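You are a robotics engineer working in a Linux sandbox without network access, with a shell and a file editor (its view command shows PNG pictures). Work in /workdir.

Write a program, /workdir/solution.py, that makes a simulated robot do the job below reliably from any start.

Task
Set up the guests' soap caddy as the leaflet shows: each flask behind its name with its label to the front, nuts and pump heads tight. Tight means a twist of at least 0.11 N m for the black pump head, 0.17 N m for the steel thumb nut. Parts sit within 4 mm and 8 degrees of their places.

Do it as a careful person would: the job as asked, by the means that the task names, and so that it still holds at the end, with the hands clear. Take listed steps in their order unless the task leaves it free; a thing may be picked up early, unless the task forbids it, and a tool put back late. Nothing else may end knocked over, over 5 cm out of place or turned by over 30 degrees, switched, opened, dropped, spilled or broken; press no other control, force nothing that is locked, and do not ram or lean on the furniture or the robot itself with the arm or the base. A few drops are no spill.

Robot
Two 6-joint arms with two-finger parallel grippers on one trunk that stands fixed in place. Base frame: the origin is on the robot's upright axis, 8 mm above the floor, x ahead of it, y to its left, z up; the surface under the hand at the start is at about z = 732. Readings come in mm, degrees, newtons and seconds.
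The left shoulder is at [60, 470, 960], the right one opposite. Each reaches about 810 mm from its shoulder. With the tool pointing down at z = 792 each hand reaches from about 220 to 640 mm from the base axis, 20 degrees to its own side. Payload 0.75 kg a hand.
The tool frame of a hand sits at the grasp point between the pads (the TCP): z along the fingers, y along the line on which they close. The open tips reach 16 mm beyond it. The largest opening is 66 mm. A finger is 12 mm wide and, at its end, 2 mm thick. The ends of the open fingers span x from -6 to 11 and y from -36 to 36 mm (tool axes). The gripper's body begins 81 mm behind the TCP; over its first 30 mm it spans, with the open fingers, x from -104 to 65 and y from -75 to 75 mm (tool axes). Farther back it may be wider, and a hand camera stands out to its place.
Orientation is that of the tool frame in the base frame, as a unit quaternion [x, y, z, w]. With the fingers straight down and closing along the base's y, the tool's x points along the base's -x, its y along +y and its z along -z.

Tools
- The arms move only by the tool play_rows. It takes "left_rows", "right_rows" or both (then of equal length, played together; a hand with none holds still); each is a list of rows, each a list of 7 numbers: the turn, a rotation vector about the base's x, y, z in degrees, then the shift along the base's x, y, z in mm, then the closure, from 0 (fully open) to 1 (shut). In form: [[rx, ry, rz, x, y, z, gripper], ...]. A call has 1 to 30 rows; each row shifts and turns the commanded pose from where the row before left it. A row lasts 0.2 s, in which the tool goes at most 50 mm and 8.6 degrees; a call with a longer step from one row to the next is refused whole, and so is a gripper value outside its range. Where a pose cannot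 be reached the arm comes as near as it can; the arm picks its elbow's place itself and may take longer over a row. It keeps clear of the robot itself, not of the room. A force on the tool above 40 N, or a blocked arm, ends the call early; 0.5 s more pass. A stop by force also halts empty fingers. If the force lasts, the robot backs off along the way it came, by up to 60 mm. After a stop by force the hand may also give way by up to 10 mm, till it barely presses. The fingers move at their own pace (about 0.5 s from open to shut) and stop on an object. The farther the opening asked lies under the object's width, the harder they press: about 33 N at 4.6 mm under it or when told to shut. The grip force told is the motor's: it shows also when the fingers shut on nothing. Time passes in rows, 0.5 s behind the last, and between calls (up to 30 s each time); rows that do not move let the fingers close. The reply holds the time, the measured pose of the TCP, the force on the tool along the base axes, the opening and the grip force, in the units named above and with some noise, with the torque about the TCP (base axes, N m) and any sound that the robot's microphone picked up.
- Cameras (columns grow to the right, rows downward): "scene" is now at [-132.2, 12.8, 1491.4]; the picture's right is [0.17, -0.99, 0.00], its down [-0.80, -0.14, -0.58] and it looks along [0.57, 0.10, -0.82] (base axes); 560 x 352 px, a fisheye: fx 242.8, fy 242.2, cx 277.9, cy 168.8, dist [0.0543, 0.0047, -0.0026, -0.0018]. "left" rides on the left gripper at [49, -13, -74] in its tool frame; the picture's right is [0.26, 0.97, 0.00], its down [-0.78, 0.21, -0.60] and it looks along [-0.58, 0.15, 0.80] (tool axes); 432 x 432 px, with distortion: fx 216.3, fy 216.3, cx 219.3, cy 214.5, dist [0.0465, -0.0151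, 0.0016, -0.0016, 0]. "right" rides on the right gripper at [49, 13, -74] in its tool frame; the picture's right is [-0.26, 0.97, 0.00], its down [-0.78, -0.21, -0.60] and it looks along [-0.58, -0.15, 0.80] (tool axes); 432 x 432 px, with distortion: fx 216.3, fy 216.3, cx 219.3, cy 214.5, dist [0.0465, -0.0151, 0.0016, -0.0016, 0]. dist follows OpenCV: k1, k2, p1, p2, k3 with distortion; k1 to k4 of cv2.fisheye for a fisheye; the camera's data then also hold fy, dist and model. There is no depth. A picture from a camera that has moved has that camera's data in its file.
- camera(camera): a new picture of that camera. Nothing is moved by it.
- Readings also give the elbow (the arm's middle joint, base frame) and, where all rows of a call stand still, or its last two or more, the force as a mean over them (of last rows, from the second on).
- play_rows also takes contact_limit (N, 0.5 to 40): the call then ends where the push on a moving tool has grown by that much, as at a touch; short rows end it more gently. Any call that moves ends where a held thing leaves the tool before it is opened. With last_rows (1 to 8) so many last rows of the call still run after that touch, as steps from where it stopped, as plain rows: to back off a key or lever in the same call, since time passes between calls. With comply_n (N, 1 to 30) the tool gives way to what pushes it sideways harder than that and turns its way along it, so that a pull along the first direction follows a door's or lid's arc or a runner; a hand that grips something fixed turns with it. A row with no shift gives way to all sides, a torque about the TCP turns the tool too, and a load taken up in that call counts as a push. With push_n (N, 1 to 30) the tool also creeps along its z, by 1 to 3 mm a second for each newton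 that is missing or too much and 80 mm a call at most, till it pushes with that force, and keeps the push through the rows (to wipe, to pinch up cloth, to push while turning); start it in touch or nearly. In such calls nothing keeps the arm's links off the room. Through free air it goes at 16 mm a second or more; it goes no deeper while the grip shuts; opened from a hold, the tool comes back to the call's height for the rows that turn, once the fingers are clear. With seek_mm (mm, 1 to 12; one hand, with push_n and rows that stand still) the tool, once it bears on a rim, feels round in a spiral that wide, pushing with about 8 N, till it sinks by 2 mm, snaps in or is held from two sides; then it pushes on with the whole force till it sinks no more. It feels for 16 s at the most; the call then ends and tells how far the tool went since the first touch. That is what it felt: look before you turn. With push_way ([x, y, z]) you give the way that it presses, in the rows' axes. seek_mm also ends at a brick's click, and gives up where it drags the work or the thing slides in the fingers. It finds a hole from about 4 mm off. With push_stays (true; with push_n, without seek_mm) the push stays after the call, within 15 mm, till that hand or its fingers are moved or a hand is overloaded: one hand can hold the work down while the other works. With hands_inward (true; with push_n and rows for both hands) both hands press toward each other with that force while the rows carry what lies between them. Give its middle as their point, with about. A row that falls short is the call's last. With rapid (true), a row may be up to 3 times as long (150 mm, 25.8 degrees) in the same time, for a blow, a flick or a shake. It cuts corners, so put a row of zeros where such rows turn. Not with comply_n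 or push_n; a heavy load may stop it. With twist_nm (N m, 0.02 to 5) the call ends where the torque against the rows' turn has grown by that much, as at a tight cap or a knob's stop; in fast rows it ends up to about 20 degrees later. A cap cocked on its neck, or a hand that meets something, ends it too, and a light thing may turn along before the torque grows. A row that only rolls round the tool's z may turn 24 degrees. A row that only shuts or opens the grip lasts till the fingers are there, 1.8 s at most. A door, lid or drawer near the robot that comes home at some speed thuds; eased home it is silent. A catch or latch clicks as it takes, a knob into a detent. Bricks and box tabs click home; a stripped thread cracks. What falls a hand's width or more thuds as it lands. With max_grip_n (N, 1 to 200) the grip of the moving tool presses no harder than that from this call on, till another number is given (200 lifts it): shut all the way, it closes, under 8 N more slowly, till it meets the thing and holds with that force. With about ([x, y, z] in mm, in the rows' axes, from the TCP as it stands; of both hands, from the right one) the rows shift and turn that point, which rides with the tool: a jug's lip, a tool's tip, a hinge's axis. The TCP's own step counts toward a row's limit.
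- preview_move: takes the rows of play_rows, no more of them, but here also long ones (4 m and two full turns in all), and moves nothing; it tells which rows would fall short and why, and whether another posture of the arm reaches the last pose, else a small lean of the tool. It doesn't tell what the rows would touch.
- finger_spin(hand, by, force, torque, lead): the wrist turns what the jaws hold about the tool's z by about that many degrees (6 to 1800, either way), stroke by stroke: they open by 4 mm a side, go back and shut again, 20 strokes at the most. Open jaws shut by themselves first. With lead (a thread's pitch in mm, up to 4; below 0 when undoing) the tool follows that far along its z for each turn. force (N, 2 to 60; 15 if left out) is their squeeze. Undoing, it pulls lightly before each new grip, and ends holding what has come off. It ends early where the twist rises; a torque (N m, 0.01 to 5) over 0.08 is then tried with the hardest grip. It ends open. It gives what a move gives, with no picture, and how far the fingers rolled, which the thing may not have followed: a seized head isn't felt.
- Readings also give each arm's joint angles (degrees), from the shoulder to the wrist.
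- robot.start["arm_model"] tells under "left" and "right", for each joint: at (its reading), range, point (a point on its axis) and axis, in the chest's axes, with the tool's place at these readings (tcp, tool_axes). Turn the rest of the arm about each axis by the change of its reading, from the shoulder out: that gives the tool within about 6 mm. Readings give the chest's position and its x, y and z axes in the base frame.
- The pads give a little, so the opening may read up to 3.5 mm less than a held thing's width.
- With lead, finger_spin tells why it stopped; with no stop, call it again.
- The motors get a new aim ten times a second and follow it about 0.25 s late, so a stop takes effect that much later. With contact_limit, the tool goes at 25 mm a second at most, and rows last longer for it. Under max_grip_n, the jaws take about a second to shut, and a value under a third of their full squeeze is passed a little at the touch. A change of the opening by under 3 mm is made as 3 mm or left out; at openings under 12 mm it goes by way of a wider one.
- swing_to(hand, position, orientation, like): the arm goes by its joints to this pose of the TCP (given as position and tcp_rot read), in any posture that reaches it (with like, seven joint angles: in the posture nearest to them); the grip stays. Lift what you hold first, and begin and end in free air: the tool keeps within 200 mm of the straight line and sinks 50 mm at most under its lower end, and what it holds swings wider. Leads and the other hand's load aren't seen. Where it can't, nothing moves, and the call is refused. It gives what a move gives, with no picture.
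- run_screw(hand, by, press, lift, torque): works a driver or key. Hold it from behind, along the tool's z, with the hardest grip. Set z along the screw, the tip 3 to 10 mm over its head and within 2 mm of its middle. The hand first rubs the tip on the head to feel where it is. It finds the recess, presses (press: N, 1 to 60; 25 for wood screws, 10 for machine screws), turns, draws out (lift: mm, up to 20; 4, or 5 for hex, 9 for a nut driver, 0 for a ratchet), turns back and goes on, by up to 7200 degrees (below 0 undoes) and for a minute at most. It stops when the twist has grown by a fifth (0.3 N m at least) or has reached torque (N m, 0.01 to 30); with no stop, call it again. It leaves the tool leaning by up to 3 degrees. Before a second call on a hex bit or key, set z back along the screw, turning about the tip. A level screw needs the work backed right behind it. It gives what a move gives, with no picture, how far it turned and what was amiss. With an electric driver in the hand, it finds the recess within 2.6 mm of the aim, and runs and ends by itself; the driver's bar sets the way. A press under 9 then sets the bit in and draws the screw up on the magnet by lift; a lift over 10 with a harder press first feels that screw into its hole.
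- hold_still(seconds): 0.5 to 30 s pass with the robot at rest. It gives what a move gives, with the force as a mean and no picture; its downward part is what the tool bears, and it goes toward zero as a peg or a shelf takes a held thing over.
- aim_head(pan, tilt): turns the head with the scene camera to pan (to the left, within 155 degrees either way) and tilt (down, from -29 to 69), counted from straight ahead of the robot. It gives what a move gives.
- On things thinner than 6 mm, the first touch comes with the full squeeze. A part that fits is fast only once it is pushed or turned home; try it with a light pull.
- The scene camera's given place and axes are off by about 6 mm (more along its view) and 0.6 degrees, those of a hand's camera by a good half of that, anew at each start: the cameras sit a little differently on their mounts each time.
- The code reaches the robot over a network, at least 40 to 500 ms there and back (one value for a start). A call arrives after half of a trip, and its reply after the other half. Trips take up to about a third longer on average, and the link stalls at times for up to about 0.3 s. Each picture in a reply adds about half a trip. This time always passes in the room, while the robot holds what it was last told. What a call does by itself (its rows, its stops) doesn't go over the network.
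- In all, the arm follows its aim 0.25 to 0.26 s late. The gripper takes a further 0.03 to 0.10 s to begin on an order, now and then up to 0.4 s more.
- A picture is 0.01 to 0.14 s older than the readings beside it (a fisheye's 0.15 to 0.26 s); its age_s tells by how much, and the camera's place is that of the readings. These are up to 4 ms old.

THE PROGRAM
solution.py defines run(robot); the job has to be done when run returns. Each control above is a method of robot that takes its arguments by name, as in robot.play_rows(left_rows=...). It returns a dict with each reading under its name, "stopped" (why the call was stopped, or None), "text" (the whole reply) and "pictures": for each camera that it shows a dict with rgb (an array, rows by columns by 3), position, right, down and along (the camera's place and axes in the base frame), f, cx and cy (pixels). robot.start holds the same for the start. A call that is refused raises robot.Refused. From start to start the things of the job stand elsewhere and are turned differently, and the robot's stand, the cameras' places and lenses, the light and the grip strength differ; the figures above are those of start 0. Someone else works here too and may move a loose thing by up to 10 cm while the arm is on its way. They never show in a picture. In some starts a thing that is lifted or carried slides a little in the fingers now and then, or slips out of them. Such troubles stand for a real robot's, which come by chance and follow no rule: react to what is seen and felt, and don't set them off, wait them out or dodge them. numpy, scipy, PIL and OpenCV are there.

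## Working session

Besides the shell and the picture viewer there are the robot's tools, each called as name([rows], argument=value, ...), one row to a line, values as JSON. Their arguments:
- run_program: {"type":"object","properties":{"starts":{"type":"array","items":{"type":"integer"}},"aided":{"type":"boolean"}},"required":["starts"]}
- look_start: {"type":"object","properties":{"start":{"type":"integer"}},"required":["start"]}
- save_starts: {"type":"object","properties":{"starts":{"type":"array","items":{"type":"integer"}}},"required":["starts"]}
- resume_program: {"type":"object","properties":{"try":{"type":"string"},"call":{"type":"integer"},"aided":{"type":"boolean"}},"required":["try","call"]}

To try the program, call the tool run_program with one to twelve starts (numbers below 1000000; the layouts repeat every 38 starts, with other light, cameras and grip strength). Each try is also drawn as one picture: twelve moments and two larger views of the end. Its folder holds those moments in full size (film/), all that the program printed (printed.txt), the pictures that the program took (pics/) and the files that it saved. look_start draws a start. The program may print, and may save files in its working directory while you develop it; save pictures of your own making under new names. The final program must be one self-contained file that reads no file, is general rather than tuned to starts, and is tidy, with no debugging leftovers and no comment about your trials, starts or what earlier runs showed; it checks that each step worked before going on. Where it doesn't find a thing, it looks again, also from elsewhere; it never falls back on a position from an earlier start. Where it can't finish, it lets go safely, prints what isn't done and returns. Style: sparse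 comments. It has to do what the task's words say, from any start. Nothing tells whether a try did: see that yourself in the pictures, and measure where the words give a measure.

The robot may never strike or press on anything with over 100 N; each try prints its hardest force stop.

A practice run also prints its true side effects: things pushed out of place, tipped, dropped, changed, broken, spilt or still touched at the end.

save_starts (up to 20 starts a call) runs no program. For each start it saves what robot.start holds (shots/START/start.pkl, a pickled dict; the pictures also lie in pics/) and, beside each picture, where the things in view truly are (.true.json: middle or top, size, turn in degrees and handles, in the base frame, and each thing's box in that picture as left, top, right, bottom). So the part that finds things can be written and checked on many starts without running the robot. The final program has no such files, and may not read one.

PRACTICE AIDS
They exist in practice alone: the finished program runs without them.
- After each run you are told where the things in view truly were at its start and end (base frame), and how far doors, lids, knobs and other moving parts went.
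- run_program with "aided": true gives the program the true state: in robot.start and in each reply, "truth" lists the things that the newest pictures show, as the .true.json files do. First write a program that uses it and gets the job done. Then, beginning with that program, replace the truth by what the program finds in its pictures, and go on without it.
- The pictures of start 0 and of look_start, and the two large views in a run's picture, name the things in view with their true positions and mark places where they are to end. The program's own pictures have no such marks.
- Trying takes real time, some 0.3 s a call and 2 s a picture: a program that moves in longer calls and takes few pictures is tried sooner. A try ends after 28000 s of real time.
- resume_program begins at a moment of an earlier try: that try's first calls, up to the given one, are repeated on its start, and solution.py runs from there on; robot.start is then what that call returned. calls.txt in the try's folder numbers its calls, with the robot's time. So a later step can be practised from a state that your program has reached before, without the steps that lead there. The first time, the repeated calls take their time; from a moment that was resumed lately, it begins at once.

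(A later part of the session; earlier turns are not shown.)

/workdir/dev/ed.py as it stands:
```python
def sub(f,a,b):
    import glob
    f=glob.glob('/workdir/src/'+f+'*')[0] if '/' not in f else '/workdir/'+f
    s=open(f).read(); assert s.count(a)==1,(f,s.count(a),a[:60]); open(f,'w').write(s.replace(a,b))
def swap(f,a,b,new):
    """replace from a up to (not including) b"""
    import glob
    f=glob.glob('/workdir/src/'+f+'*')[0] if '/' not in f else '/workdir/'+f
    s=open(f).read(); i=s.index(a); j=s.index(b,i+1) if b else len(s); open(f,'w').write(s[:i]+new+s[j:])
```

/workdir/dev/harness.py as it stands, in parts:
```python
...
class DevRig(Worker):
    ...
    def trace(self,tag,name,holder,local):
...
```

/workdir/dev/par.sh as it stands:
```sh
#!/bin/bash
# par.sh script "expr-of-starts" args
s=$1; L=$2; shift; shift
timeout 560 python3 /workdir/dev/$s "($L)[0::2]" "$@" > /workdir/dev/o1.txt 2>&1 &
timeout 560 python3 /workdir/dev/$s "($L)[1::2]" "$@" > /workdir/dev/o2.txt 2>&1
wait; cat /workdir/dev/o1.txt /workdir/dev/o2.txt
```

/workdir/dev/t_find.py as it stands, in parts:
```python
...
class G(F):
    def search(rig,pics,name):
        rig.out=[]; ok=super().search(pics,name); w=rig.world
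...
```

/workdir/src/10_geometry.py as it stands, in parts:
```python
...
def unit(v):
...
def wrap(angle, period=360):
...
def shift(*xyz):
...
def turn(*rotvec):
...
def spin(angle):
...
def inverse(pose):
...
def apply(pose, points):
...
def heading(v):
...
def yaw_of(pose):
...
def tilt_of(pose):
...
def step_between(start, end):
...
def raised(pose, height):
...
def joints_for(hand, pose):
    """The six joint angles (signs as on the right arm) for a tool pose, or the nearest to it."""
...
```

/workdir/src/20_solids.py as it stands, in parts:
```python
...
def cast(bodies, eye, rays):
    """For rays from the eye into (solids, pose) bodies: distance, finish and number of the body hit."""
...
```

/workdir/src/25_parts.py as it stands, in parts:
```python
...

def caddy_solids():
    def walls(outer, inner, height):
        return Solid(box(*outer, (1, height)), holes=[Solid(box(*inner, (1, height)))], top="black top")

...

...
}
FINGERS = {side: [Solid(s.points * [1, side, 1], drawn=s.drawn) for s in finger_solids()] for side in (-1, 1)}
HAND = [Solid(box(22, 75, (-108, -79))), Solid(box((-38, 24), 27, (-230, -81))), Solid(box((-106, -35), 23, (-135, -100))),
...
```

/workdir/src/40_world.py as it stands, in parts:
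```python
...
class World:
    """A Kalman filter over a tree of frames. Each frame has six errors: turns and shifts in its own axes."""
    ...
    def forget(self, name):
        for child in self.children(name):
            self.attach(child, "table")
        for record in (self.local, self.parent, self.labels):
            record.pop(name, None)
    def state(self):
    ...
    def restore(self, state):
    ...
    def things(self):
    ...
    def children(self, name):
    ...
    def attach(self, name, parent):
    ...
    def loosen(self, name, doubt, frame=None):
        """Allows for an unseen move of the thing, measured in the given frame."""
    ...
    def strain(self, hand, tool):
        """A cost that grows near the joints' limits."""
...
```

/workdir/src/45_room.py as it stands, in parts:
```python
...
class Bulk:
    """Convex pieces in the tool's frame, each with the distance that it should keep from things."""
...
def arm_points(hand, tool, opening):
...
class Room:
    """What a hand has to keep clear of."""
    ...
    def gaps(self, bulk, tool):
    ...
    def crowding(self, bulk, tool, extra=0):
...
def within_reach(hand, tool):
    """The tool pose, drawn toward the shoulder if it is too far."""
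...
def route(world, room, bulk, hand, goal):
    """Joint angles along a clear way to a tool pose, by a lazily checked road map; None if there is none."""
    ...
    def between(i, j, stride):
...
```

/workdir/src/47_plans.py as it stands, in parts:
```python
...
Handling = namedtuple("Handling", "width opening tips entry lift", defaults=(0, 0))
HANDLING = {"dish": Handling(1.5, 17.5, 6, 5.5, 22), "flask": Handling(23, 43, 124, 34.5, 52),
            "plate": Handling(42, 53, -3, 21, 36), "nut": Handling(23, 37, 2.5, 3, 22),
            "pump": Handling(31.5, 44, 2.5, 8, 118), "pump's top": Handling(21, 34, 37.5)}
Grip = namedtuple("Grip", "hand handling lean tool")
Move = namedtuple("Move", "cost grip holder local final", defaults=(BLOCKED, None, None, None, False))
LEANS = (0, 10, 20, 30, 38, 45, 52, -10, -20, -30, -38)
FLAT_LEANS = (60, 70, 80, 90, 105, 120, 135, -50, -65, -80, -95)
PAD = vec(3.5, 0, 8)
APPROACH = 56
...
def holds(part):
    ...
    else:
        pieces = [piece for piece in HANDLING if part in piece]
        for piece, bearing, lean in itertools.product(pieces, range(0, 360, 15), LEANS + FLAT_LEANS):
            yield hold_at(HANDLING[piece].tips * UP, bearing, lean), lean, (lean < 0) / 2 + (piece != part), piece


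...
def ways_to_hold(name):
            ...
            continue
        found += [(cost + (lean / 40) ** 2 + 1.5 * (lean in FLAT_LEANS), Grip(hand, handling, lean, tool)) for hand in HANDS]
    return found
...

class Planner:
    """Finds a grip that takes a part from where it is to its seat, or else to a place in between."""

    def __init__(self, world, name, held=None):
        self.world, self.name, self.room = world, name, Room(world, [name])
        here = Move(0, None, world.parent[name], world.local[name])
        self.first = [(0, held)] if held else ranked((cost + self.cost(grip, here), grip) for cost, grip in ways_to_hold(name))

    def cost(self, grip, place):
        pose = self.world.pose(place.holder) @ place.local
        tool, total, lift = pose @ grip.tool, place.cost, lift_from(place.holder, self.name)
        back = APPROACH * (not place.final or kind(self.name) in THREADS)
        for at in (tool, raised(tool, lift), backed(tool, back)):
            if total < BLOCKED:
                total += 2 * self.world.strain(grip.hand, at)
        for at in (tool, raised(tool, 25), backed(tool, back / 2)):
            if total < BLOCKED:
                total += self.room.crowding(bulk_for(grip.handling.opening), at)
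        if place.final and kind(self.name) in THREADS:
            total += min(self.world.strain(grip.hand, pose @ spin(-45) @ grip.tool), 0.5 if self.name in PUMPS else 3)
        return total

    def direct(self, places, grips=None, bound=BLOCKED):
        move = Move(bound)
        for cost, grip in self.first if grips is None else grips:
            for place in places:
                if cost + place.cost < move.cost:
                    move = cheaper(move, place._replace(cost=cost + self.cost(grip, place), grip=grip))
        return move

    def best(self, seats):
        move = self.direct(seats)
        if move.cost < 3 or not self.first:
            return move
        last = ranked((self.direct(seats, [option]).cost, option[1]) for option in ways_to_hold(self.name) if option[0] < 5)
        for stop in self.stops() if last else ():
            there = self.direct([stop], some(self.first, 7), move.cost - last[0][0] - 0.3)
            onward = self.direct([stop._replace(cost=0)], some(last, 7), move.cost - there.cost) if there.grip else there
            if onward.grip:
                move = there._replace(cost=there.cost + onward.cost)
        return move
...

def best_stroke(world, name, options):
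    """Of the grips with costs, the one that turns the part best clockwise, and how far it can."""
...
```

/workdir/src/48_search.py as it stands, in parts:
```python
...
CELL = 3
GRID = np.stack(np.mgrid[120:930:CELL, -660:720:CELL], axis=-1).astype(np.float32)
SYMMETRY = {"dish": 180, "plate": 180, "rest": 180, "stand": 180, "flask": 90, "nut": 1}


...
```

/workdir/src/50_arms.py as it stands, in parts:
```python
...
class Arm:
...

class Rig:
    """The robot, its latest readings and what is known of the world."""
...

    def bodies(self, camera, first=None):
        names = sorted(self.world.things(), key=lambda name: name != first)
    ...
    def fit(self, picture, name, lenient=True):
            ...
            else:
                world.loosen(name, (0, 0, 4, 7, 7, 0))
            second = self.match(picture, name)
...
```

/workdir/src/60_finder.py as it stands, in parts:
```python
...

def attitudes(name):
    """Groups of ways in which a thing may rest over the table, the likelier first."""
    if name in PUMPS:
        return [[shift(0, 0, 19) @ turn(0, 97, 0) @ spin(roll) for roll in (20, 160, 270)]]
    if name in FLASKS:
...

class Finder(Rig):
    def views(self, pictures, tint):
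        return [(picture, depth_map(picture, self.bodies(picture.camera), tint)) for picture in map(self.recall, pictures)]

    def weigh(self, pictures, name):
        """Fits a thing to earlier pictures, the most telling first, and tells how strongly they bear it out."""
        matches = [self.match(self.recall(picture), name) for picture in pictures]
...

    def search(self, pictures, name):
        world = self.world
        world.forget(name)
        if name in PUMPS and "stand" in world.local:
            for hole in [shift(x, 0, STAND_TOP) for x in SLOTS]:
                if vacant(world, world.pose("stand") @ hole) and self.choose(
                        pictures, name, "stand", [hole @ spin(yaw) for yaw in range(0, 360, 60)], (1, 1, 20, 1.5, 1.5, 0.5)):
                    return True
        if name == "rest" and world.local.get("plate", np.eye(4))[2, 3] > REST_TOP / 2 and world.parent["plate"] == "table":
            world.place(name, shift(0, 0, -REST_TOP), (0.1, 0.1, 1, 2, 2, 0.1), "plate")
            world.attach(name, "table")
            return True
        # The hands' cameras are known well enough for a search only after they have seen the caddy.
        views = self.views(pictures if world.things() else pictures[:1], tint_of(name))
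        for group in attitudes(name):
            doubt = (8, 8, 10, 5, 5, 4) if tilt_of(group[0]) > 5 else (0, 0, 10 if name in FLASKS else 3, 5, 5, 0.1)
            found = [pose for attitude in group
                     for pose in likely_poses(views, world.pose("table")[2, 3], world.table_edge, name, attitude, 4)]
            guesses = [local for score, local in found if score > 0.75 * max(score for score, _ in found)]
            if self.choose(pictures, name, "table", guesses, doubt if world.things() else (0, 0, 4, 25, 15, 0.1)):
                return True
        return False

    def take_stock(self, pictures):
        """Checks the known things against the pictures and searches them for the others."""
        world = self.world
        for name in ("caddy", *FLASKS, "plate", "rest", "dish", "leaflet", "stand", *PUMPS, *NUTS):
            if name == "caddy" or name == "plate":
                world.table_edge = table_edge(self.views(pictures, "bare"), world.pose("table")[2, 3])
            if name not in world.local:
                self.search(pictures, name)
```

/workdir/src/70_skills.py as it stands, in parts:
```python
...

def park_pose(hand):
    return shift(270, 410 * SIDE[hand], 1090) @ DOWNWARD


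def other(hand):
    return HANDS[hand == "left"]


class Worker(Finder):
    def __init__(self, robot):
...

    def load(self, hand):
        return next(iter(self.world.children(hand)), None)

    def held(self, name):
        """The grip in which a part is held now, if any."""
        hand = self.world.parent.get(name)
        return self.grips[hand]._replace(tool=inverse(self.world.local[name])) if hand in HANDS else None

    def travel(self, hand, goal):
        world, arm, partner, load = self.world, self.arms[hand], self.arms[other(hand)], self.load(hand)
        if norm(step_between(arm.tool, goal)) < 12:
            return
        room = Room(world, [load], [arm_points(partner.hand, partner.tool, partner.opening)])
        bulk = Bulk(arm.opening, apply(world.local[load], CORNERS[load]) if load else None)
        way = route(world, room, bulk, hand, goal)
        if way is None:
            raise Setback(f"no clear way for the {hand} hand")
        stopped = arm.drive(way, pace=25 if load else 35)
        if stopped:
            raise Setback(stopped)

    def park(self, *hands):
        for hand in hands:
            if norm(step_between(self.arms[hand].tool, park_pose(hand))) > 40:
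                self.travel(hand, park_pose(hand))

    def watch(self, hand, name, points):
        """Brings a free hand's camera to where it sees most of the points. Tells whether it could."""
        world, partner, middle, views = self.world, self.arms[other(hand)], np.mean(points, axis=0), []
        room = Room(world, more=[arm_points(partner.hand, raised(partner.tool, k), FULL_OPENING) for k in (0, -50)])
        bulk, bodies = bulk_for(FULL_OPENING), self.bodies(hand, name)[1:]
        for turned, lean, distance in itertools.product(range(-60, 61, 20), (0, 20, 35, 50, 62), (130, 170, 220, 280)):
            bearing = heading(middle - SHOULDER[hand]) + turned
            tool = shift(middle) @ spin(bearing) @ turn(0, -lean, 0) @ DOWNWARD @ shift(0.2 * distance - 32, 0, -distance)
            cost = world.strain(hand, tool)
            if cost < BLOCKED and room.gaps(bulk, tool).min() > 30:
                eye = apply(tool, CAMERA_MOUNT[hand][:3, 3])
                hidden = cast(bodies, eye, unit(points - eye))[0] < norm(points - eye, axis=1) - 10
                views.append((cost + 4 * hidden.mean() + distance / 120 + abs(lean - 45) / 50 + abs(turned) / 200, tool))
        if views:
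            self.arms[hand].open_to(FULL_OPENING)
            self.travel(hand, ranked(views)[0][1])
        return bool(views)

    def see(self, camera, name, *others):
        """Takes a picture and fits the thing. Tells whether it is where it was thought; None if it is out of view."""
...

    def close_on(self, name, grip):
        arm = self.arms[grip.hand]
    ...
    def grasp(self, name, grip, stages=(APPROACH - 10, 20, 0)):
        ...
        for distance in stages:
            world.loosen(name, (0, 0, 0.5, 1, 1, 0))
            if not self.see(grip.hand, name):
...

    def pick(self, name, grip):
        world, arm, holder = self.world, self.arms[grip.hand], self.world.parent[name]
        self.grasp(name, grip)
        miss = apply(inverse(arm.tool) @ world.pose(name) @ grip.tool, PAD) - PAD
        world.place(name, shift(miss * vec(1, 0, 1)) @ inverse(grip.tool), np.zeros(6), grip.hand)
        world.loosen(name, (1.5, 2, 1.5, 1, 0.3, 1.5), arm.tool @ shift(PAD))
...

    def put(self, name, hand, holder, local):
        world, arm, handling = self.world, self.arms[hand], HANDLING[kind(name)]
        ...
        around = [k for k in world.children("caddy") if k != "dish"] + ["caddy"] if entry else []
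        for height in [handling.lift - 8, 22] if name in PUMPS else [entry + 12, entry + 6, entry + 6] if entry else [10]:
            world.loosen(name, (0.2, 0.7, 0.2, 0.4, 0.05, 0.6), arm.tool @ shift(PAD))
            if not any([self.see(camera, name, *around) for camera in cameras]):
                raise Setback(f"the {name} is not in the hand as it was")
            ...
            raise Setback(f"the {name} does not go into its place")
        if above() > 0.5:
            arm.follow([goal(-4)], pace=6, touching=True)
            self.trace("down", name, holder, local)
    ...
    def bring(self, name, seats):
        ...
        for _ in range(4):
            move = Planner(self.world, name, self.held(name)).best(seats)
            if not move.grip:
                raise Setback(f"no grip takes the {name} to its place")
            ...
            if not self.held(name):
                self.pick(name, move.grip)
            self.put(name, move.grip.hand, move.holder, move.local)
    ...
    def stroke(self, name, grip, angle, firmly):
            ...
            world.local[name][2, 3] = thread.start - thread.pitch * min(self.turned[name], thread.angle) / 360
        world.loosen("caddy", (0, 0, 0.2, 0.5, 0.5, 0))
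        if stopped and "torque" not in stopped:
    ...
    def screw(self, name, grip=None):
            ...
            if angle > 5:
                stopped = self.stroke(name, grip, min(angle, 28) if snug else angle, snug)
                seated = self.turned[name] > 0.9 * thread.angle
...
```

```bash
cd /workdir/dev; python3 - <<'E'
from ed import *
sub('48','-660:720:CELL','-840:780:CELL')
sub('48','''SYMMETRY = {"dish": 180, "plate": 180, "rest": 180, "stand": 180, "flask": 90, "nut": 1}
''','''SYMMETRY = {"dish": 180, "plate": 180, "stand": 180, "flask": 90, "nut": 1}
''')
sub('25','''

def caddy_solids''','''
# The leaflet's steps; within a step the order is free. yaws: the ways in which a part may face.
Task = namedtuple("Task", "title parts holder local yaws")
STEPS = [[Task("drip dish", ["dish"], "caddy", shift(0, -31.1, FLOOR), (0, 180))],
         [Task(flask, [flask], "caddy", shift(x, ROW, FLOOR), (0,)) for flask, x in zip(FLASKS, SLOTS)],
         [Task("lock plate", ["plate"], "caddy", shift(0, ROW, POST_TOP), (0, 180))],
         [Task(side + " thumb nut", NUTS, "caddy", shift(x, ROW, THREADS["nut"].start), range(0, 360, 30))
          for side, x in zip(HANDS, POSTS)],
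         [Task("pump head on the " + flask, PUMPS, flask, shift(0, 0, THREADS["pump"].start), (2,)) for flask in FLASKS]]


def caddy_solids''')
swap('47','HANDLING = {','LEANS =','''HANDLING = {"dish": Handling(1.5, 17.5, 6, 5.5, 22), "flask": Handling(23, 43, 124, 34.5, 52),
            "plate": Handling(42, 53, -3, 21, 36), "nut": Handling(23, 37, 2.5, 3, 22),
            "pump": Handling(31.5, 44, 2.5, 8, 118), "pump's top": Handling(21, 34, 37.5),
            "pump's tube": Handling(3.5, 22, -35)}
Grip = namedtuple("Grip", "hand handling lean tool")
# aside: a shift that takes the part out from under something before it is lifted.
Move = namedtuple("Move", "cost grip holder local final aside", defaults=(BLOCKED, None, None, None, False, np.eye(4)))
''')
sub('47','''        pieces = [piece for piece in HANDLING if part in piece]
        for piece, bearing, lean in itertools.product(pieces, range(0, 360, 15), LEANS + FLAT_LEANS):
            yield hold_at(HANDLING[piece].tips * UP, bearing, lean), lean, (lean < 0) / 2 + (piece != part), piece
''','''        for bearing, lean in itertools.product(range(0, 360, 15), LEANS + FLAT_LEANS):
            yield hold_at(tips * UP, bearing, lean), lean, (lean < 0) / 2, part
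            if part == "pump":
                yield hold_at(HANDLING["pump's top"].tips * UP, bearing, lean), lean, (lean < 0) / 2 + 1, "pump's top"
            for lower in (0, 30) if part == "pump" and abs(lean) > 75 else ():
                yield hold_at((HANDLING["pump's tube"].tips - lower) * UP, bearing, lean), lean, 3 + lower / 30, "pump's tube"
''')
sub('47','FLAT_LEANS = (60, 70, 80, 90, 105, 120, 135, -50, -65, -80, -95)','FLAT_LEANS = (60, 70, 80, 90, 105, 120, 135, -50, -65, -80, -95, -115)')
sub('47','''found += [(cost + (lean / 40) ** 2 + 1.5 * (lean in FLAT_LEANS), Grip(hand, handling, lean, tool)) for hand in HANDS]''',
'''cost += 2.2 + abs(lean) / 40 if lean in FLAT_LEANS else (lean / 40) ** 2
        found += [(cost, Grip(hand, handling, lean, tool)) for hand in HANDS]''')
swap('47','class Planner','def best_stroke','''class Planner:
    """Finds a grip that takes a part from where it is to its seat, or else to a place in between."""

    def __init__(self, world, name, held=None):
        self.world, self.name, self.room = world, name, Room(world, [name])
        self.exits = [] if held else self.ways_out()
        self.first = [(0, held)] if held else ranked(
            (self.direct(self.exits, [option]).cost, option[1]) for option in ways_to_hold(name))

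    def ways_out(self):
        """The part's present place, with the shifts that free it."""
        here = Move(0, None, self.world.parent[self.name], self.world.local[self.name])
        own = apply(self.world.pose(self.name), POINTS[self.name])
        above = self.room.points[self.room.heights > own[:, 2].min() + 17]
        overhead, around, found = cKDTree(above[:, :2]), cKDTree(above), []
        if here.holder not in ("table", "rest") or overhead.query(own[:, :2])[0].min() > 5:
            return [here]
        least, rise = min(around.query(own)[0].min() - 0.5, 5), 7 if self.name in PUMPS else 3
        for bearing in range(0, 360, 15):
            cost = 0
            for distance in range(4, 160, 4):
                aside = shift(apply(spin(bearing), (distance, 0, rise)))
                gap = around.query(apply(aside, own), distance_upper_bound=20)[0].min()
                cost += 0.08 + max(12 - gap, 0) / 40
                if gap < least:
                    break
                if overhead.query(apply(aside, own)[:, :2], distance_upper_bound=20)[0].min() > 18:
                    found.append(here._replace(cost=cost, aside=aside))
                    break
        return ranked(found)[:4] or [here._replace(cost=10)]

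    def cost(self, grip, place):
        pose = self.world.pose(place.holder) @ place.local
        tool, total, lift = pose @ grip.tool, place.cost, lift_from(place.holder, self.name)
        back = APPROACH * (not place.final or kind(self.name) in THREADS)
        if tool[2, 2] > 0:
            return BLOCKED
        for at in (tool, raised(place.aside @ tool, lift), backed(tool, back)):
            if total < BLOCKED:
                total += 2 * self.world.strain(grip.hand, at)
        for at in (tool, raised(place.aside @ tool, 25), backed(tool, back / 2)):
            if total < BLOCKED:
                total += self.room.crowding(bulk_for(grip.handling.opening), at)
        if place.final and kind(self.name) in THREADS:
            total += min(self.world.strain(grip.hand, pose @ spin(-45) @ grip.tool), 0.5 if self.name in PUMPS else 3)
        return total

    def direct(self, places, grips=None, bound=BLOCKED):
        move = Move(bound)
        for cost, grip in self.first if grips is None else grips:
            for place in places:
                if cost + place.cost < move.cost:
                    move = cheaper(move, place._replace(cost=cost + self.cost(grip, place), grip=grip))
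        return move

    def best(self, seats):
        lying = tilt_of(self.world.pose(self.name)) > 45
        if lying:
            seats = seats + [stop._replace(cost=stop.cost + 2) for stop in some(self.stops(), 40)]
        move = self.direct(seats)
        if not self.first or move.cost < min(self.first[0][0], 6 * lying) + 3 + 3 * lying:
            return move
        options = [option for option in ways_to_hold(self.name) if option[0] < 5 and (option[1].lean > 55 or not lying)]
        last = ranked((self.direct(seats, [option], 12).cost, option[1]) for option in options)
        stops = self.free_spots(LYING.get(kind(self.name), [])) if lying else self.stops()
        for stop in some(stops, 150) if last else ():
            there = self.direct([stop], some(self.first, 7), move.cost - last[0][0] - 0.3)
            if there.grip:
                onward = self.direct([stop._replace(cost=0)], some(last, 40 if lying else 7), move.cost - there.cost)
                move = there._replace(cost=there.cost + onward.cost) if onward.grip else move
        return move

    def stops(self):
        """Where the part can be left upright for a while."""
        world, name = self.world, self.name
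        if name == "plate" and "rest" in world.local:
            return [Move(4, None, "rest", shift(0, y, REST_TOP) @ spin(yaw)) for y in (0, -14, 14) for yaw in (0, 180)]
        if name not in PUMPS:
            return self.free_spots([np.eye(4)])
        return [Move(2, None, task.holder, task.local @ spin(yaw)) for task in STEPS[-1] for yaw in range(0, 360, 20)
                if vacant(world, world.pose(task.holder) @ task.local, name)]

    def free_spots(self, attitudes):
        """Places on the bare table, which cost more far away and close to other things."""
        tree, here, found = cKDTree(self.room.points[::3, :2]), self.world.pose(self.name)[:2, 3], []
        yaws = range(0, 360, 360 if self.name in NUTS else 45)
        for x, y in itertools.product(range(250, 580, 40), range(-600, 601, 40)):
            if cv2.pointPolygonTest(self.world.table_edge, (x, y), True) > 90:
                for attitude, yaw in itertools.product(attitudes, yaws):
                    spot = shift(x, y, 0) @ spin(yaw) @ attitude
                    gap = tree.query(apply(spot, POINTS[self.name][::7])[:, :2], distance_upper_bound=60)[0].min()
                    if gap > 20:
                        found.append(Move(2.5 + max(55 - gap, 0) / 15 + norm(here - (x, y)) / 600, None, "table", spot))
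        return ranked(found)


''')
sub('25','''FINGERS = {''','''LYING = {"pump": [shift(0, 0, 18) @ turn(0, 99, 0) @ spin(roll) for roll in (20, 160)],
         "flask": [shift(0, 0, 22.5) @ turn(0, 90, 0) @ spin(roll) for roll in range(0, 360, 90)]}
FINGERS = {''')

# rig: travel, park and vantage move from the worker into the rig
swap('70','def park_pose','class Worker','')
swap('70','    def load(self','    def held','')
swap('70','    def travel(self','    def see(','')
sub('50','''class Rig:''','''def park_pose(hand):
    return shift(270, 410 * SIDE[hand], 1090) @ DOWNWARD


def other(hand):
    return HANDS[hand == "left"]


class Rig:''')
sub('50','''    def bodies(self''','''    def load(self, hand):
        return next(iter(self.world.children(hand)), None)

    def travel(self, hand, goal):
        world, arm, partner, load = self.world, self.arms[hand], self.arms[other(hand)], self.load(hand)
        if norm(step_between(arm.tool, goal)) < 12:
            return
        room = Room(world, [load], [arm_points(partner.hand, partner.tool, partner.opening)])
        bulk = Bulk(arm.opening, apply(world.local[load], CORNERS[load]) if load else None)
        way = route(world, room, bulk, hand, goal)
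        if way is None:
            raise Setback(f"no clear way for the {hand} hand")
        stopped = arm.drive(way, pace=25 if load else 35)
        if stopped:
            raise Setback(stopped)

    def park(self, *hands):
        for hand in hands:
            if norm(step_between(self.arms[hand].tool, park_pose(hand))) > 40:
                self.travel(hand, park_pose(hand))

    def vantages(self, hand, points, subject=None):
        """Poses of a free hand from which its camera sees the points, with costs and directions of view."""
        world, partner, middle = self.world, self.arms[other(hand)], np.mean(points, axis=0)
        room = Room(world, more=[arm_points(partner.hand, raised(partner.tool, k), FULL_OPENING) for k in (0, -50)])
        bulk, bodies = bulk_for(FULL_OPENING), self.bodies(hand, subject)[bool(subject):]
        for turned, lean, distance in itertools.product(range(-120, 121, 20), (0, 20, 35, 50, 62), (130, 170, 220, 280, 360)):
            bearing = heading(middle - SHOULDER[hand]) + turned
            tool = shift(middle) @ spin(bearing) @ turn(0, -lean, 0) @ DOWNWARD @ shift(0.2 * distance - 32, 0, -distance)
            cost = world.strain(hand, tool)
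            if cost < 1.5 and room.gaps(bulk, tool).min() > 30 and abs(backed(tool, HAND_LENGTH)[1, 3]) < 640:
                eye = apply(tool, CAMERA_MOUNT[hand][:3, 3])
                hidden = cast(bodies, eye, unit(points - eye))[0] < norm(points - eye, axis=1) - 10
                cost += 4 * hidden.mean() + distance / 120 + abs(lean - 45) / 50 + (turned / 90) ** 2
                yield cost, hand, tool, unit(middle - eye)

    def bodies(self''')
sub('50','''world.loosen(name, (0, 0, 4, 7, 7, 0))''','''world.loosen(name, (0, 0, 4, 7, 7, 0), shift(world.pose(name)[:3, 3]))''')
swap('70','    def see(','    def close_on','''    def watch(self, hand, name, points):
        """Brings a free hand's camera to where it sees most of the points. Tells whether it could."""
        views = ranked(self.vantages(hand, points, name))
        if views:
            self.arms[hand].open_to(FULL_OPENING)
            self.travel(hand, views[0][2])
        return bool(views)

    def see(self, camera, name, *others):
        """Takes a picture and fits the thing. Tells whether it is where it was thought; None if it is out of view."""
        world, before = self.world, self.world.local[name]
        marks = [k for k in dict.fromkeys(("plate" if self.turned else "caddy", "stand", *others)) if k in world.local]
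        match = self.look(camera, [k for k in marks if k != name] + [name])[1][name]
        if name in FLASKS and norm(step_between(before, world.local[name])[:3]) > 60:
            raise Setback(f"the label of the {name} is on another side")
        return match.score > GOOD_FIT if match.length > 20 else None

''')
sub('70','world.loosen(name, (0, 0, 0.5, 1, 1, 0))','world.loosen(name, (0, 0, 0.5, 1, 1, 0), shift(world.pose(name)[:3, 3]))')
swap('70','    def pick(','    def put(','''    def pick(self, name, grip, aside):
        world, arm, holder = self.world, self.arms[grip.hand], self.world.parent[name]
        self.grasp(name, grip)
        miss = apply(inverse(arm.tool) @ world.pose(name) @ grip.tool, PAD) - PAD
        world.place(name, shift(miss * vec(1, 0, 1)) @ inverse(grip.tool), np.zeros(6), grip.hand)
        world.loosen(name, (1.5, 2, 1.5, 1, 0.3, 1.5), arm.tool @ shift(PAD))
        start, lift = arm.tool, lift_from(holder, name)
        if holder in FLASKS or name in NUTS and holder == "caddy":
            self.swing(name, grip.hand, -3, -9, touching=True, pace=3)
        if aside[2, 3]:
            arm.follow([shift(aside[:3, 3] * (k, k, 1)) @ start for k in np.linspace(0, 1, 6)], pace=6)
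        stopped = arm.follow([raised(aside @ start, lift * k / 6) for k in range(1, 7)], pace=12)
        if stopped or not self.see(grip.hand, name):
            raise Setback(f"the {name} did not come along")

''')
sub('70','''        for height in [handling.lift - 8, 22] if name in PUMPS else [entry + 12, entry + 6, entry + 6] if entry else [10]:
''','''        for height in [10] if not entry else [handling.lift - 8, 22] if name in PUMPS else [entry + 12, entry + 6, entry + 6]:
''')
sub('70','if not any([self.see(camera, name, *around) for camera in cameras]):','if not any([self.see(camera, name, *around) for camera in cameras]) and entry:')
sub('70','''        if above() > 0.5:
''','''        if entry > 10:
''')
sub('70','''            move = Planner(self.world, name, self.held(name)).best(seats)
''','''            planner = Planner(self.world, name, self.held(name))
            move = planner.best(seats)
''')
sub('70','self.pick(name, move.grip)','self.pick(name, move.grip, planner.direct(planner.exits, [(0, move.grip)]).aside)')
sub('70','min(angle, 28) if snug','min(angle, 18) if snug')
swap('70','''        if name in PUMPS:
            world.local[name] =''','''        world.loosen("caddy"''','''        height = thread.start - thread.pitch * min(self.turned[name], thread.angle) / 360
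        x = min(POSTS, key=lambda x: abs(x - world.local[name][0, 3]))
        yaw = yaw_of(world.local[name]) - turned * (name in PUMPS and not firmly)
        doubt = (0.2, 0.2, 0.1 if name in NUTS else 9 if stopped or firmly else 3, 0.5, 0.5, 0.4)
        world.place(name, shift((x, ROW, height) if name in NUTS else height * UP) @ spin(yaw), doubt, world.parent[name])
        if name in PUMPS:
            world.loosen(world.parent[name], (0.1, 0.1, 0.5, 0.3, 0.3, 0))
''')

swap('60','def attitudes','class Finder','''# Where a hand takes its pictures of the table: x, y toward its own side, yaw outward and lean.
TOUR = [(430, 400, -70, 0), (380, 170, -20, 0), (280, 110, -10, -8), (380, 130, 55, 0)]
SEARCH_ORDER = ("caddy", *FLASKS, "plate", "dish", "leaflet", "stand", *PUMPS, *NUTS)


def attitudes(name):
    """Groups of ways in which a thing may rest over the table, the likelier first."""
    if name in PUMPS:
        return [LYING["pump"]]
    if name in FLASKS:
        return [[np.eye(4)], LYING["flask"][:1]]
    return [[shift(0, 0, REST_TOP)]] * (name == "plate") + [[np.eye(4)]]


def perches(name):
    """The holes and seats in which a part may sit."""
    seats = [(task.holder, task.local) for step in STEPS for task in step if name in task.parts]
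    return [("stand", shift(x, 0, STAND_TOP)) for x in SLOTS if name in PUMPS] + seats


''')
swap('60','    def search(',None,'''    def search(self, pictures, name):
        world = self.world
        world.forget(name)
        for holder, local in perches(name):
            guesses = [local @ spin(yaw) for yaw in range(0, 360, 60 if name in PUMPS else 360)]
            doubt = (1, 1, 20 if name in PUMPS else 2, 1.5, 1.5, 0.5 if holder == "stand" else 3)
            if (holder in world.local and (holder == "stand" or name in self.handled)
                    and vacant(world, world.pose(holder) @ local) and self.choose(pictures, name, holder, guesses, doubt)):
                return True
        # The hands' cameras are known well enough for a search only after they have seen something.
        views = self.views(pictures if world.things() else pictures[:1], tint_of(name))
        for group in attitudes(name):
            table, lying = world.pose("table"), tilt_of(group[0]) > 5
            doubt = (6, 6, 10, 5, 5, 4) if lying else (0, 0, 10 if name in FLASKS else 3, 5, 5, 0.1)
            found = [(score, local) for attitude in group
                     for score, local in likely_poses(views, table[2, 3], world.table_edge, name, attitude, 5)
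                     if vacant(world, table @ local, "rest")]
            guesses = [local for score, local in found if score > (0.4 if lying else 0.7) * max(k for k, _ in found)]
            if self.choose(pictures, name, "table", guesses, doubt if world.things() else (0, 0, 4, 25, 15, 0.1)):
                if name in PUMPS:
                    self.choose(pictures, name, "table", [world.local[name] @ spin(k) for k in range(0, 360, 45)], doubt)
                if name == "plate" and group[0][2, 3]:
                    world.place("rest", inverse(group[0]), (0.1, 0.1, 1, 2, 2, 0.1), name)
                    world.attach("rest", "table")
                return name in world.local
        self.note(pictures[-1].reply)
        return False

    def tour(self, offset):
        """Pictures of the whole table."""
        self.park(*HANDS)
        pictures = [self.picture("scene")]
        for hand, side in SIDE.items():
            self.arms[hand].open_to(FULL_OPENING)
            for x, y, yaw, lean in TOUR:
                view = shift(x - offset, (y + offset) * side, 1070) @ spin((yaw - offset / 2) * side) @ turn(0, -lean, 0)
                self.travel(hand, within_reach(hand, view @ DOWNWARD))
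                pictures.append(self.picture(hand))
            self.park(hand)
            pictures.append(self.picture(hand))
        return pictures

    def take_stock(self, pictures, trusted=()):
        """Checks the known things against the pictures and searches them for the others."""
        world = self.world
        for name in SEARCH_ORDER:
            if name in world.local and name not in trusted:
                world.loosen(name, (0, 0, 2, 3, 3, 0), shift(world.pose(name)[:3, 3]))
                before = world.state()
                if self.weigh(pictures, name) < (0 if world.children(name) else BORNE_OUT):
                    world.restore(before)
                    world.forget(name)
        for name in SEARCH_ORDER:
            if name in ("caddy", "plate") and not self.handled:
                world.table_edge = table_edge(self.views(pictures, "bare"), world.pose("table")[2, 3])
            if name not in world.local:
                self.search(pictures, name)
        self.note(pictures[-1].reply)

    def close_ups(self, points, count, subject=None):
        """Pictures of the points from several sides."""
        self.park(*HANDS)
        options, pictures = [view for hand in HANDS for view in self.vantages(hand, points, subject)], []
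        while options and len(pictures) < count:
            _, hand, tool, way = ranked(options)[0]
            self.park(other(hand))
            self.arms[hand].open_to(FULL_OPENING)
            self.travel(hand, tool)
            pictures.append(self.look(hand, [name for name in ("caddy", "stand") if name in self.world.local])[0])
            options = [view for view in options if view[3] @ way < 0.82]
        return pictures

    def find_label(self, flask):
        """Looks at a flask from the side until only one of its faces can have the label."""
        for _ in range(3):
            signs, options = self.world.labels.get(flask, np.zeros(4)), []
            faces = np.nonzero(signs > signs[0] - 0.6)[0]
            for face, hand in itertools.product(faces, HANDS) if len(faces) > 1 else ():
                pose = self.world.pose(flask) @ spin(90 * face)
                views = self.vantages(hand, apply(pose, box(11, (-23,), (55, 72, 90))), flask)
                options += [view for view in views if view[3] @ pose[:3, 1] > 0.33]
            if not options:
                return len(faces) == 1
            _, hand, tool, _ = ranked(options)[0]
            self.park(other(hand))
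            self.travel(hand, tool)
            self.look(hand, ["caddy", flask])
        return False
''')
sub('60','''class Finder(Rig):
''','''class Finder(Rig):
    def __init__(self, robot):
        super().__init__(robot)
        self.handled = set()

''')
sub('40','''            self.attach(child, "table")
''','''            self.forget(child)
''')
sub('70','''        self.grasp(name, grip)
''','''        self.grasp(name, grip)
        self.handled.add(name)
''')
E
cat > ../src/80_job.py <<'E'
# ---------------------------------------------------------------- the job

ATTEMPTS = 6


class Job(Worker):
    def __init__(self, robot):
        super().__init__(robot)
        self.done, self.surveys = {}, 0

    def begin(self):
        for hand, arm in self.arms.items():
            arm.follow([raised(arm.tool, max(1060 - arm.tool[2, 3], 0))])
            arm.drive(np.linspace(arm.joints, joints_for(hand, park_pose(hand)), 12)[1:])
        self.call("aim_head", pan=0, tilt=50)
        for hand in HANDS:
            self.gauge_camera(hand)

    def survey(self):
        pictures = self.tour((0, 40, -30)[self.surveys % 3])
        self.surveys += 1
        self.take_stock(pictures, self.done.values())

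    def miss(self, name, task):
        """How far a part is from its seat: tilt, yaw, sideways and upward."""
        pose = inverse(task.local) @ self.world.pose(name, task.holder)
        yaw = 0 if name in NUTS else min(abs(wrap(yaw_of(pose) - k)) for k in task.yaws)
        return vec(tilt_of(pose), yaw, norm(pose[:2, 3]), pose[2, 3])

    def part_for(self, task):
        """The part in the hand or on this seat, else one that stands near, else one that lies."""
        world = self.world
        names = [name for name in task.parts if name not in self.done.values()]
        known = [name for name in names if name in world.local and task.holder in world.local
                 and (name not in self.turned or self.miss(name, task)[2] < 10)]
        name = min(known, default=names[0], key=lambda k: (
            not self.held(k), self.miss(k, task)[0] > 45, self.miss(k, task)[2]))
        if name in PUMPS and not self.held(name) and (not known or tilt_of(world.pose(name)) > 45):
            if known or "stand" in world.local:
                points = (apply(world.pose(name), CORNERS[name]) if known
                          else apply(world.pose("stand"), box(SLOTS, (-45, 0, 45), (25,))))
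                self.search(self.close_ups(points, 4, name if known else None), name)
        if name not in world.local or task.holder not in world.local:
            raise Setback(f"the {kind(name)} or its place is not to be seen")
        return name

    def perform(self, task):
        world, name, grip = self.world, self.part_for(task), None
        if name in FLASKS and not self.held(name):
            self.find_label(name)
        if self.held(name) or name not in self.turned and np.any(self.miss(name, task) > (4, 7, 3.5, 3)):
            seats = [Move(0, None, task.holder, task.local @ spin(yaw), True) for yaw in task.yaws]
            if name in PUMPS:
                seats += [Move(15 + abs(yaw) / 60, None, task.holder, task.local @ spin(yaw), True) for yaw in range(-160, 181, 20)]
            self.bring(name, seats)
            grip = self.held(name)
            if kind(name) not in THREADS:
                self.let_go(name, task.holder)
        if kind(name) in THREADS:
            self.leave_on(task.holder, name)
            self.turned.setdefault(name, 0)
            self.screw(name, grip)
        self.inspect(name, task)
        self.done[task.title] = name

    def inspect(self, name, task):
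        world, thread = self.world, THREADS.get(kind(name))
        sunk = thread.pitch * thread.angle / 360 if thread else 0
        world.attach(name, task.holder)
        world.loosen(name, (0.5, 0.5, 1, 1, 1, 1.5))
        if not any([self.see(hand, name) for hand in HANDS]):
            pictures = self.close_ups(apply(world.pose(name), CORNERS[name][1::2]), 2, name)
            if not pictures or self.weigh(pictures, name) <= 0:
                raise Setback(f"the {name} is not in its place")
        if name in FLASKS:
            self.find_label(name)
        self.trace("left", name, task.holder, task.local)
        if np.any(self.miss(name, task) > (4, 180 if thread else 7, 3.5, 3 - sunk)):
            raise Setback(f"the {name} does not sit right")
        seat = task.local @ shift(0, 0, -sunk) @ spin(yaw_of(world.local[name]))
        world.pin(name, task.holder, seat, (0.4, 0.4, FREE, 1.2, 1.2, 0.5))

    def regain(self, hand):
        """After a setback: takes a hand clear, and finds out how its part lies in it, if it still has one."""
        world, arm, name = self.world, self.arms[hand], self.load(hand)
        arm.relax()
        if name and arm.opening > self.grips[hand].handling.width - 8:
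            rise = np.clip(world.pose("table")[2, 3] + 190 - apply(world.pose(name), CORNERS[name])[:, 2].min(), 0, lift_from(None, name))
            arm.follow([within_reach(hand, raised(arm.tool, rise * k / 4)) for k in (1, 2, 3, 4)], pace=12)
            pictures, kept = [self.picture(hand)], world.state()
            if self.watch(other(hand), name, apply(world.pose(name), CORNERS[name])):
                pictures.append(self.picture(other(hand)))
            guesses = [shift(PAD) @ turn(0, angle, 0) @ shift(-PAD) @ world.local[name] for angle in (0, -20, 20, -45, 45)]
            if self.choose(pictures, name, hand, guesses, (6, 6, 6, 5, 5, 6)):
                world.labels.update(kept["labels"])
                return
            if arm.opening > 5:
                world.restore(kept)
                self.note(pictures[-1].reply)
                self.set_down(name)
        if name:
            world.forget(name)
        if hand in self.grips and Room(world).gaps(bulk_for(FULL_OPENING), arm.tool).min() < 25:
            self.withdraw(hand)

    def set_down(self, name):
        planner = Planner(self.world, name, self.held(name))
        move = planner.direct(some(planner.stops(), 200) + some(planner.free_spots(LYING["pump"] * (name in PUMPS)), 200))
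        if not move.grip:
            raise Setback(f"no place to set the {name} down")
        self.put(name, move.grip.hand, move.holder, move.local)
        self.let_go(name, move.holder)

    def recover(self):
        for hand in HANDS:
            self.regain(hand)
        if not any(map(self.load, HANDS)):
            self.survey()

    def work(self):
        self.begin()
        shaken = True
        for step in STEPS:
            tries = dict.fromkeys((task.title for task in step), 0)
            while waiting := [task for task in step if task.title not in self.done]:
                if min(tries[task.title] for task in waiting) >= ATTEMPTS:
                    return
                task = waiting[0]
                try:
                    if shaken:
                        self.recover()
                    task = min(waiting, key=lambda task: (*self.precedence(task, tries),))
                    self.perform(task)
                    shaken = False
                    self.finished(task)
                except (Setback, self.robot.Refused) as setback:
                    print(f"{task.title}: {setback}")
                    tries[task.title] += 1
                    shaken = True
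                    if sum(tries.values()) >= ATTEMPTS * len(step):
                        return

    def precedence(self, task, tries):
        """A part in the hand comes first. Seats are filled from the side that is far from the loose parts."""
        world = self.world
        loose = [world.pose(name)[:3, 3] for name in world.things()
                 if kind(name) == kind(task.parts[0]) and name not in self.done.values()]
        far = norm((world.pose(task.holder) @ task.local)[:3, 3] - np.mean(loose, axis=0)) if loose and task.holder in world.local else 0
        return not any(map(self.held, task.parts)), tries[task.title] // 2, -far

    def finish(self):
        """Leaves both hands empty and clear of the work."""
        for hand in HANDS * 2:
            try:
                self.regain(hand)
                if self.load(hand):
                    self.set_down(self.load(hand))
                self.park(hand)
            except (Setback, self.robot.Refused) as setback:
                print(setback)
        undone = [task.title for step in STEPS for task in step if task.title not in self.done]
        print("Not done: " + ", ".join(undone) if undone else "The caddy is set up.")


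def run(robot):
    job = Job(robot)
    try:
        job.work()
    finally:
        job.finish()
E
cat > t_pp2.py <<'E'
from t_find import *
def plan_all(w,verbose=False):
    J=Job.__new__(Job); J.world=w; J.done={}; J.turned={}; J.grips={}; out=[]
    for step in STEPS:
        tries={t.title:0 for t in step}
        while waiting:=[t for t in step if t.title not in J.done]:
            task=min(waiting,key=lambda t:J.precedence(t,tries))
            known=[n for n in task.parts if n in w.local and n not in J.done.values()]
            if not known: J.done[task.title]=None; out.append('missing'); continue
            n=min(known,key=lambda k:(J.miss(k,task)[0]>45,J.miss(k,task)[2])); t=kind(n)[:2]+':'
            seats=[Move(0,None,task.holder,task.local@spin(y),True) for y in task.yaws]+[Move(15+abs(y)/60,None,task.holder,task.local@spin(y),True) for y in range(-160,181,20) if n in PUMPS]
            t0=time.time()
            for i in range(4):
                pl=Planner(w,n); m=pl.best(seats); g=m.grip
                if not g: t+=f'NONE({len(pl.first)},{len(pl.exits)})/99'; break
                a=pl.direct(pl.exits,[(0,g)]).aside[:2,3]
                t+=f'{g.hand[0]}{g.lean}{"T"*(g.handling.width==21)}{"U"*(g.handling.width==3.5)}'+(f'~{norm(a):.0f}' if a.any() else '')+f'/{m.cost:.0f}'
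                if m.final: break
                t+='>'+m.holder[:2]+'>'; w.place(n,m.local,np.ones(6),m.holder)
            if '>' in t or '~' in t or int(t.split('/')[-1])>2: out.append(t+f'({time.time()-t0:.0f}s)')
            w.place(n,seats[0].local,np.ones(6),seats[0].holder); J.done[task.title]=n
    return ' '.join(out)
if __name__=='__main__':
  for s in eval(sys.argv[1]):
    w=World(); w.restore(pickle.load(open(DIRS[s]+'/found.pkl','rb')))
    print(s,plan_all(w),flush=True)
E
./par.sh t_pp2.py "[386,395,397,412,415,417,387,411,384,413]" 2>&1 | tail -20
```

```text
386 pu:r38T/3(1s) pu:r70~104/8(1s)
397 missing
415 nu:l45/3(1s) pu:r-30/4>or>l45/1(2s) pu:r45/3(1s) pu:r105U~68/18>ta>r52/3(3s)
387 nu:r0/4>ta>l38/1(4s) pu:NONE(40,1)/99(1s) pu:r80T/22>or>l38/2(1s) pu:r80T/7(1s)
384 
395 nu:r0/3>ta>l10/0(4s) pu:r52/3(1s) pu:r52~80/9>or>r45/7>or>r45/3(2s)
412 nu:r0/3>ta>l0/0(4s) pu:r60T/7>te>l10/0(1s) pu:r-38~28/3(1s)
417 di:l0/5>ta>r20/0(1s) fl:l45/7>ta>r10/0(1s) pu:r60~44/9(1s)
411 pu:r30/7>or>l20/0(1s) pu:r52T/3(1s)
413 pl:NONE(0,4)/99(2s)
```

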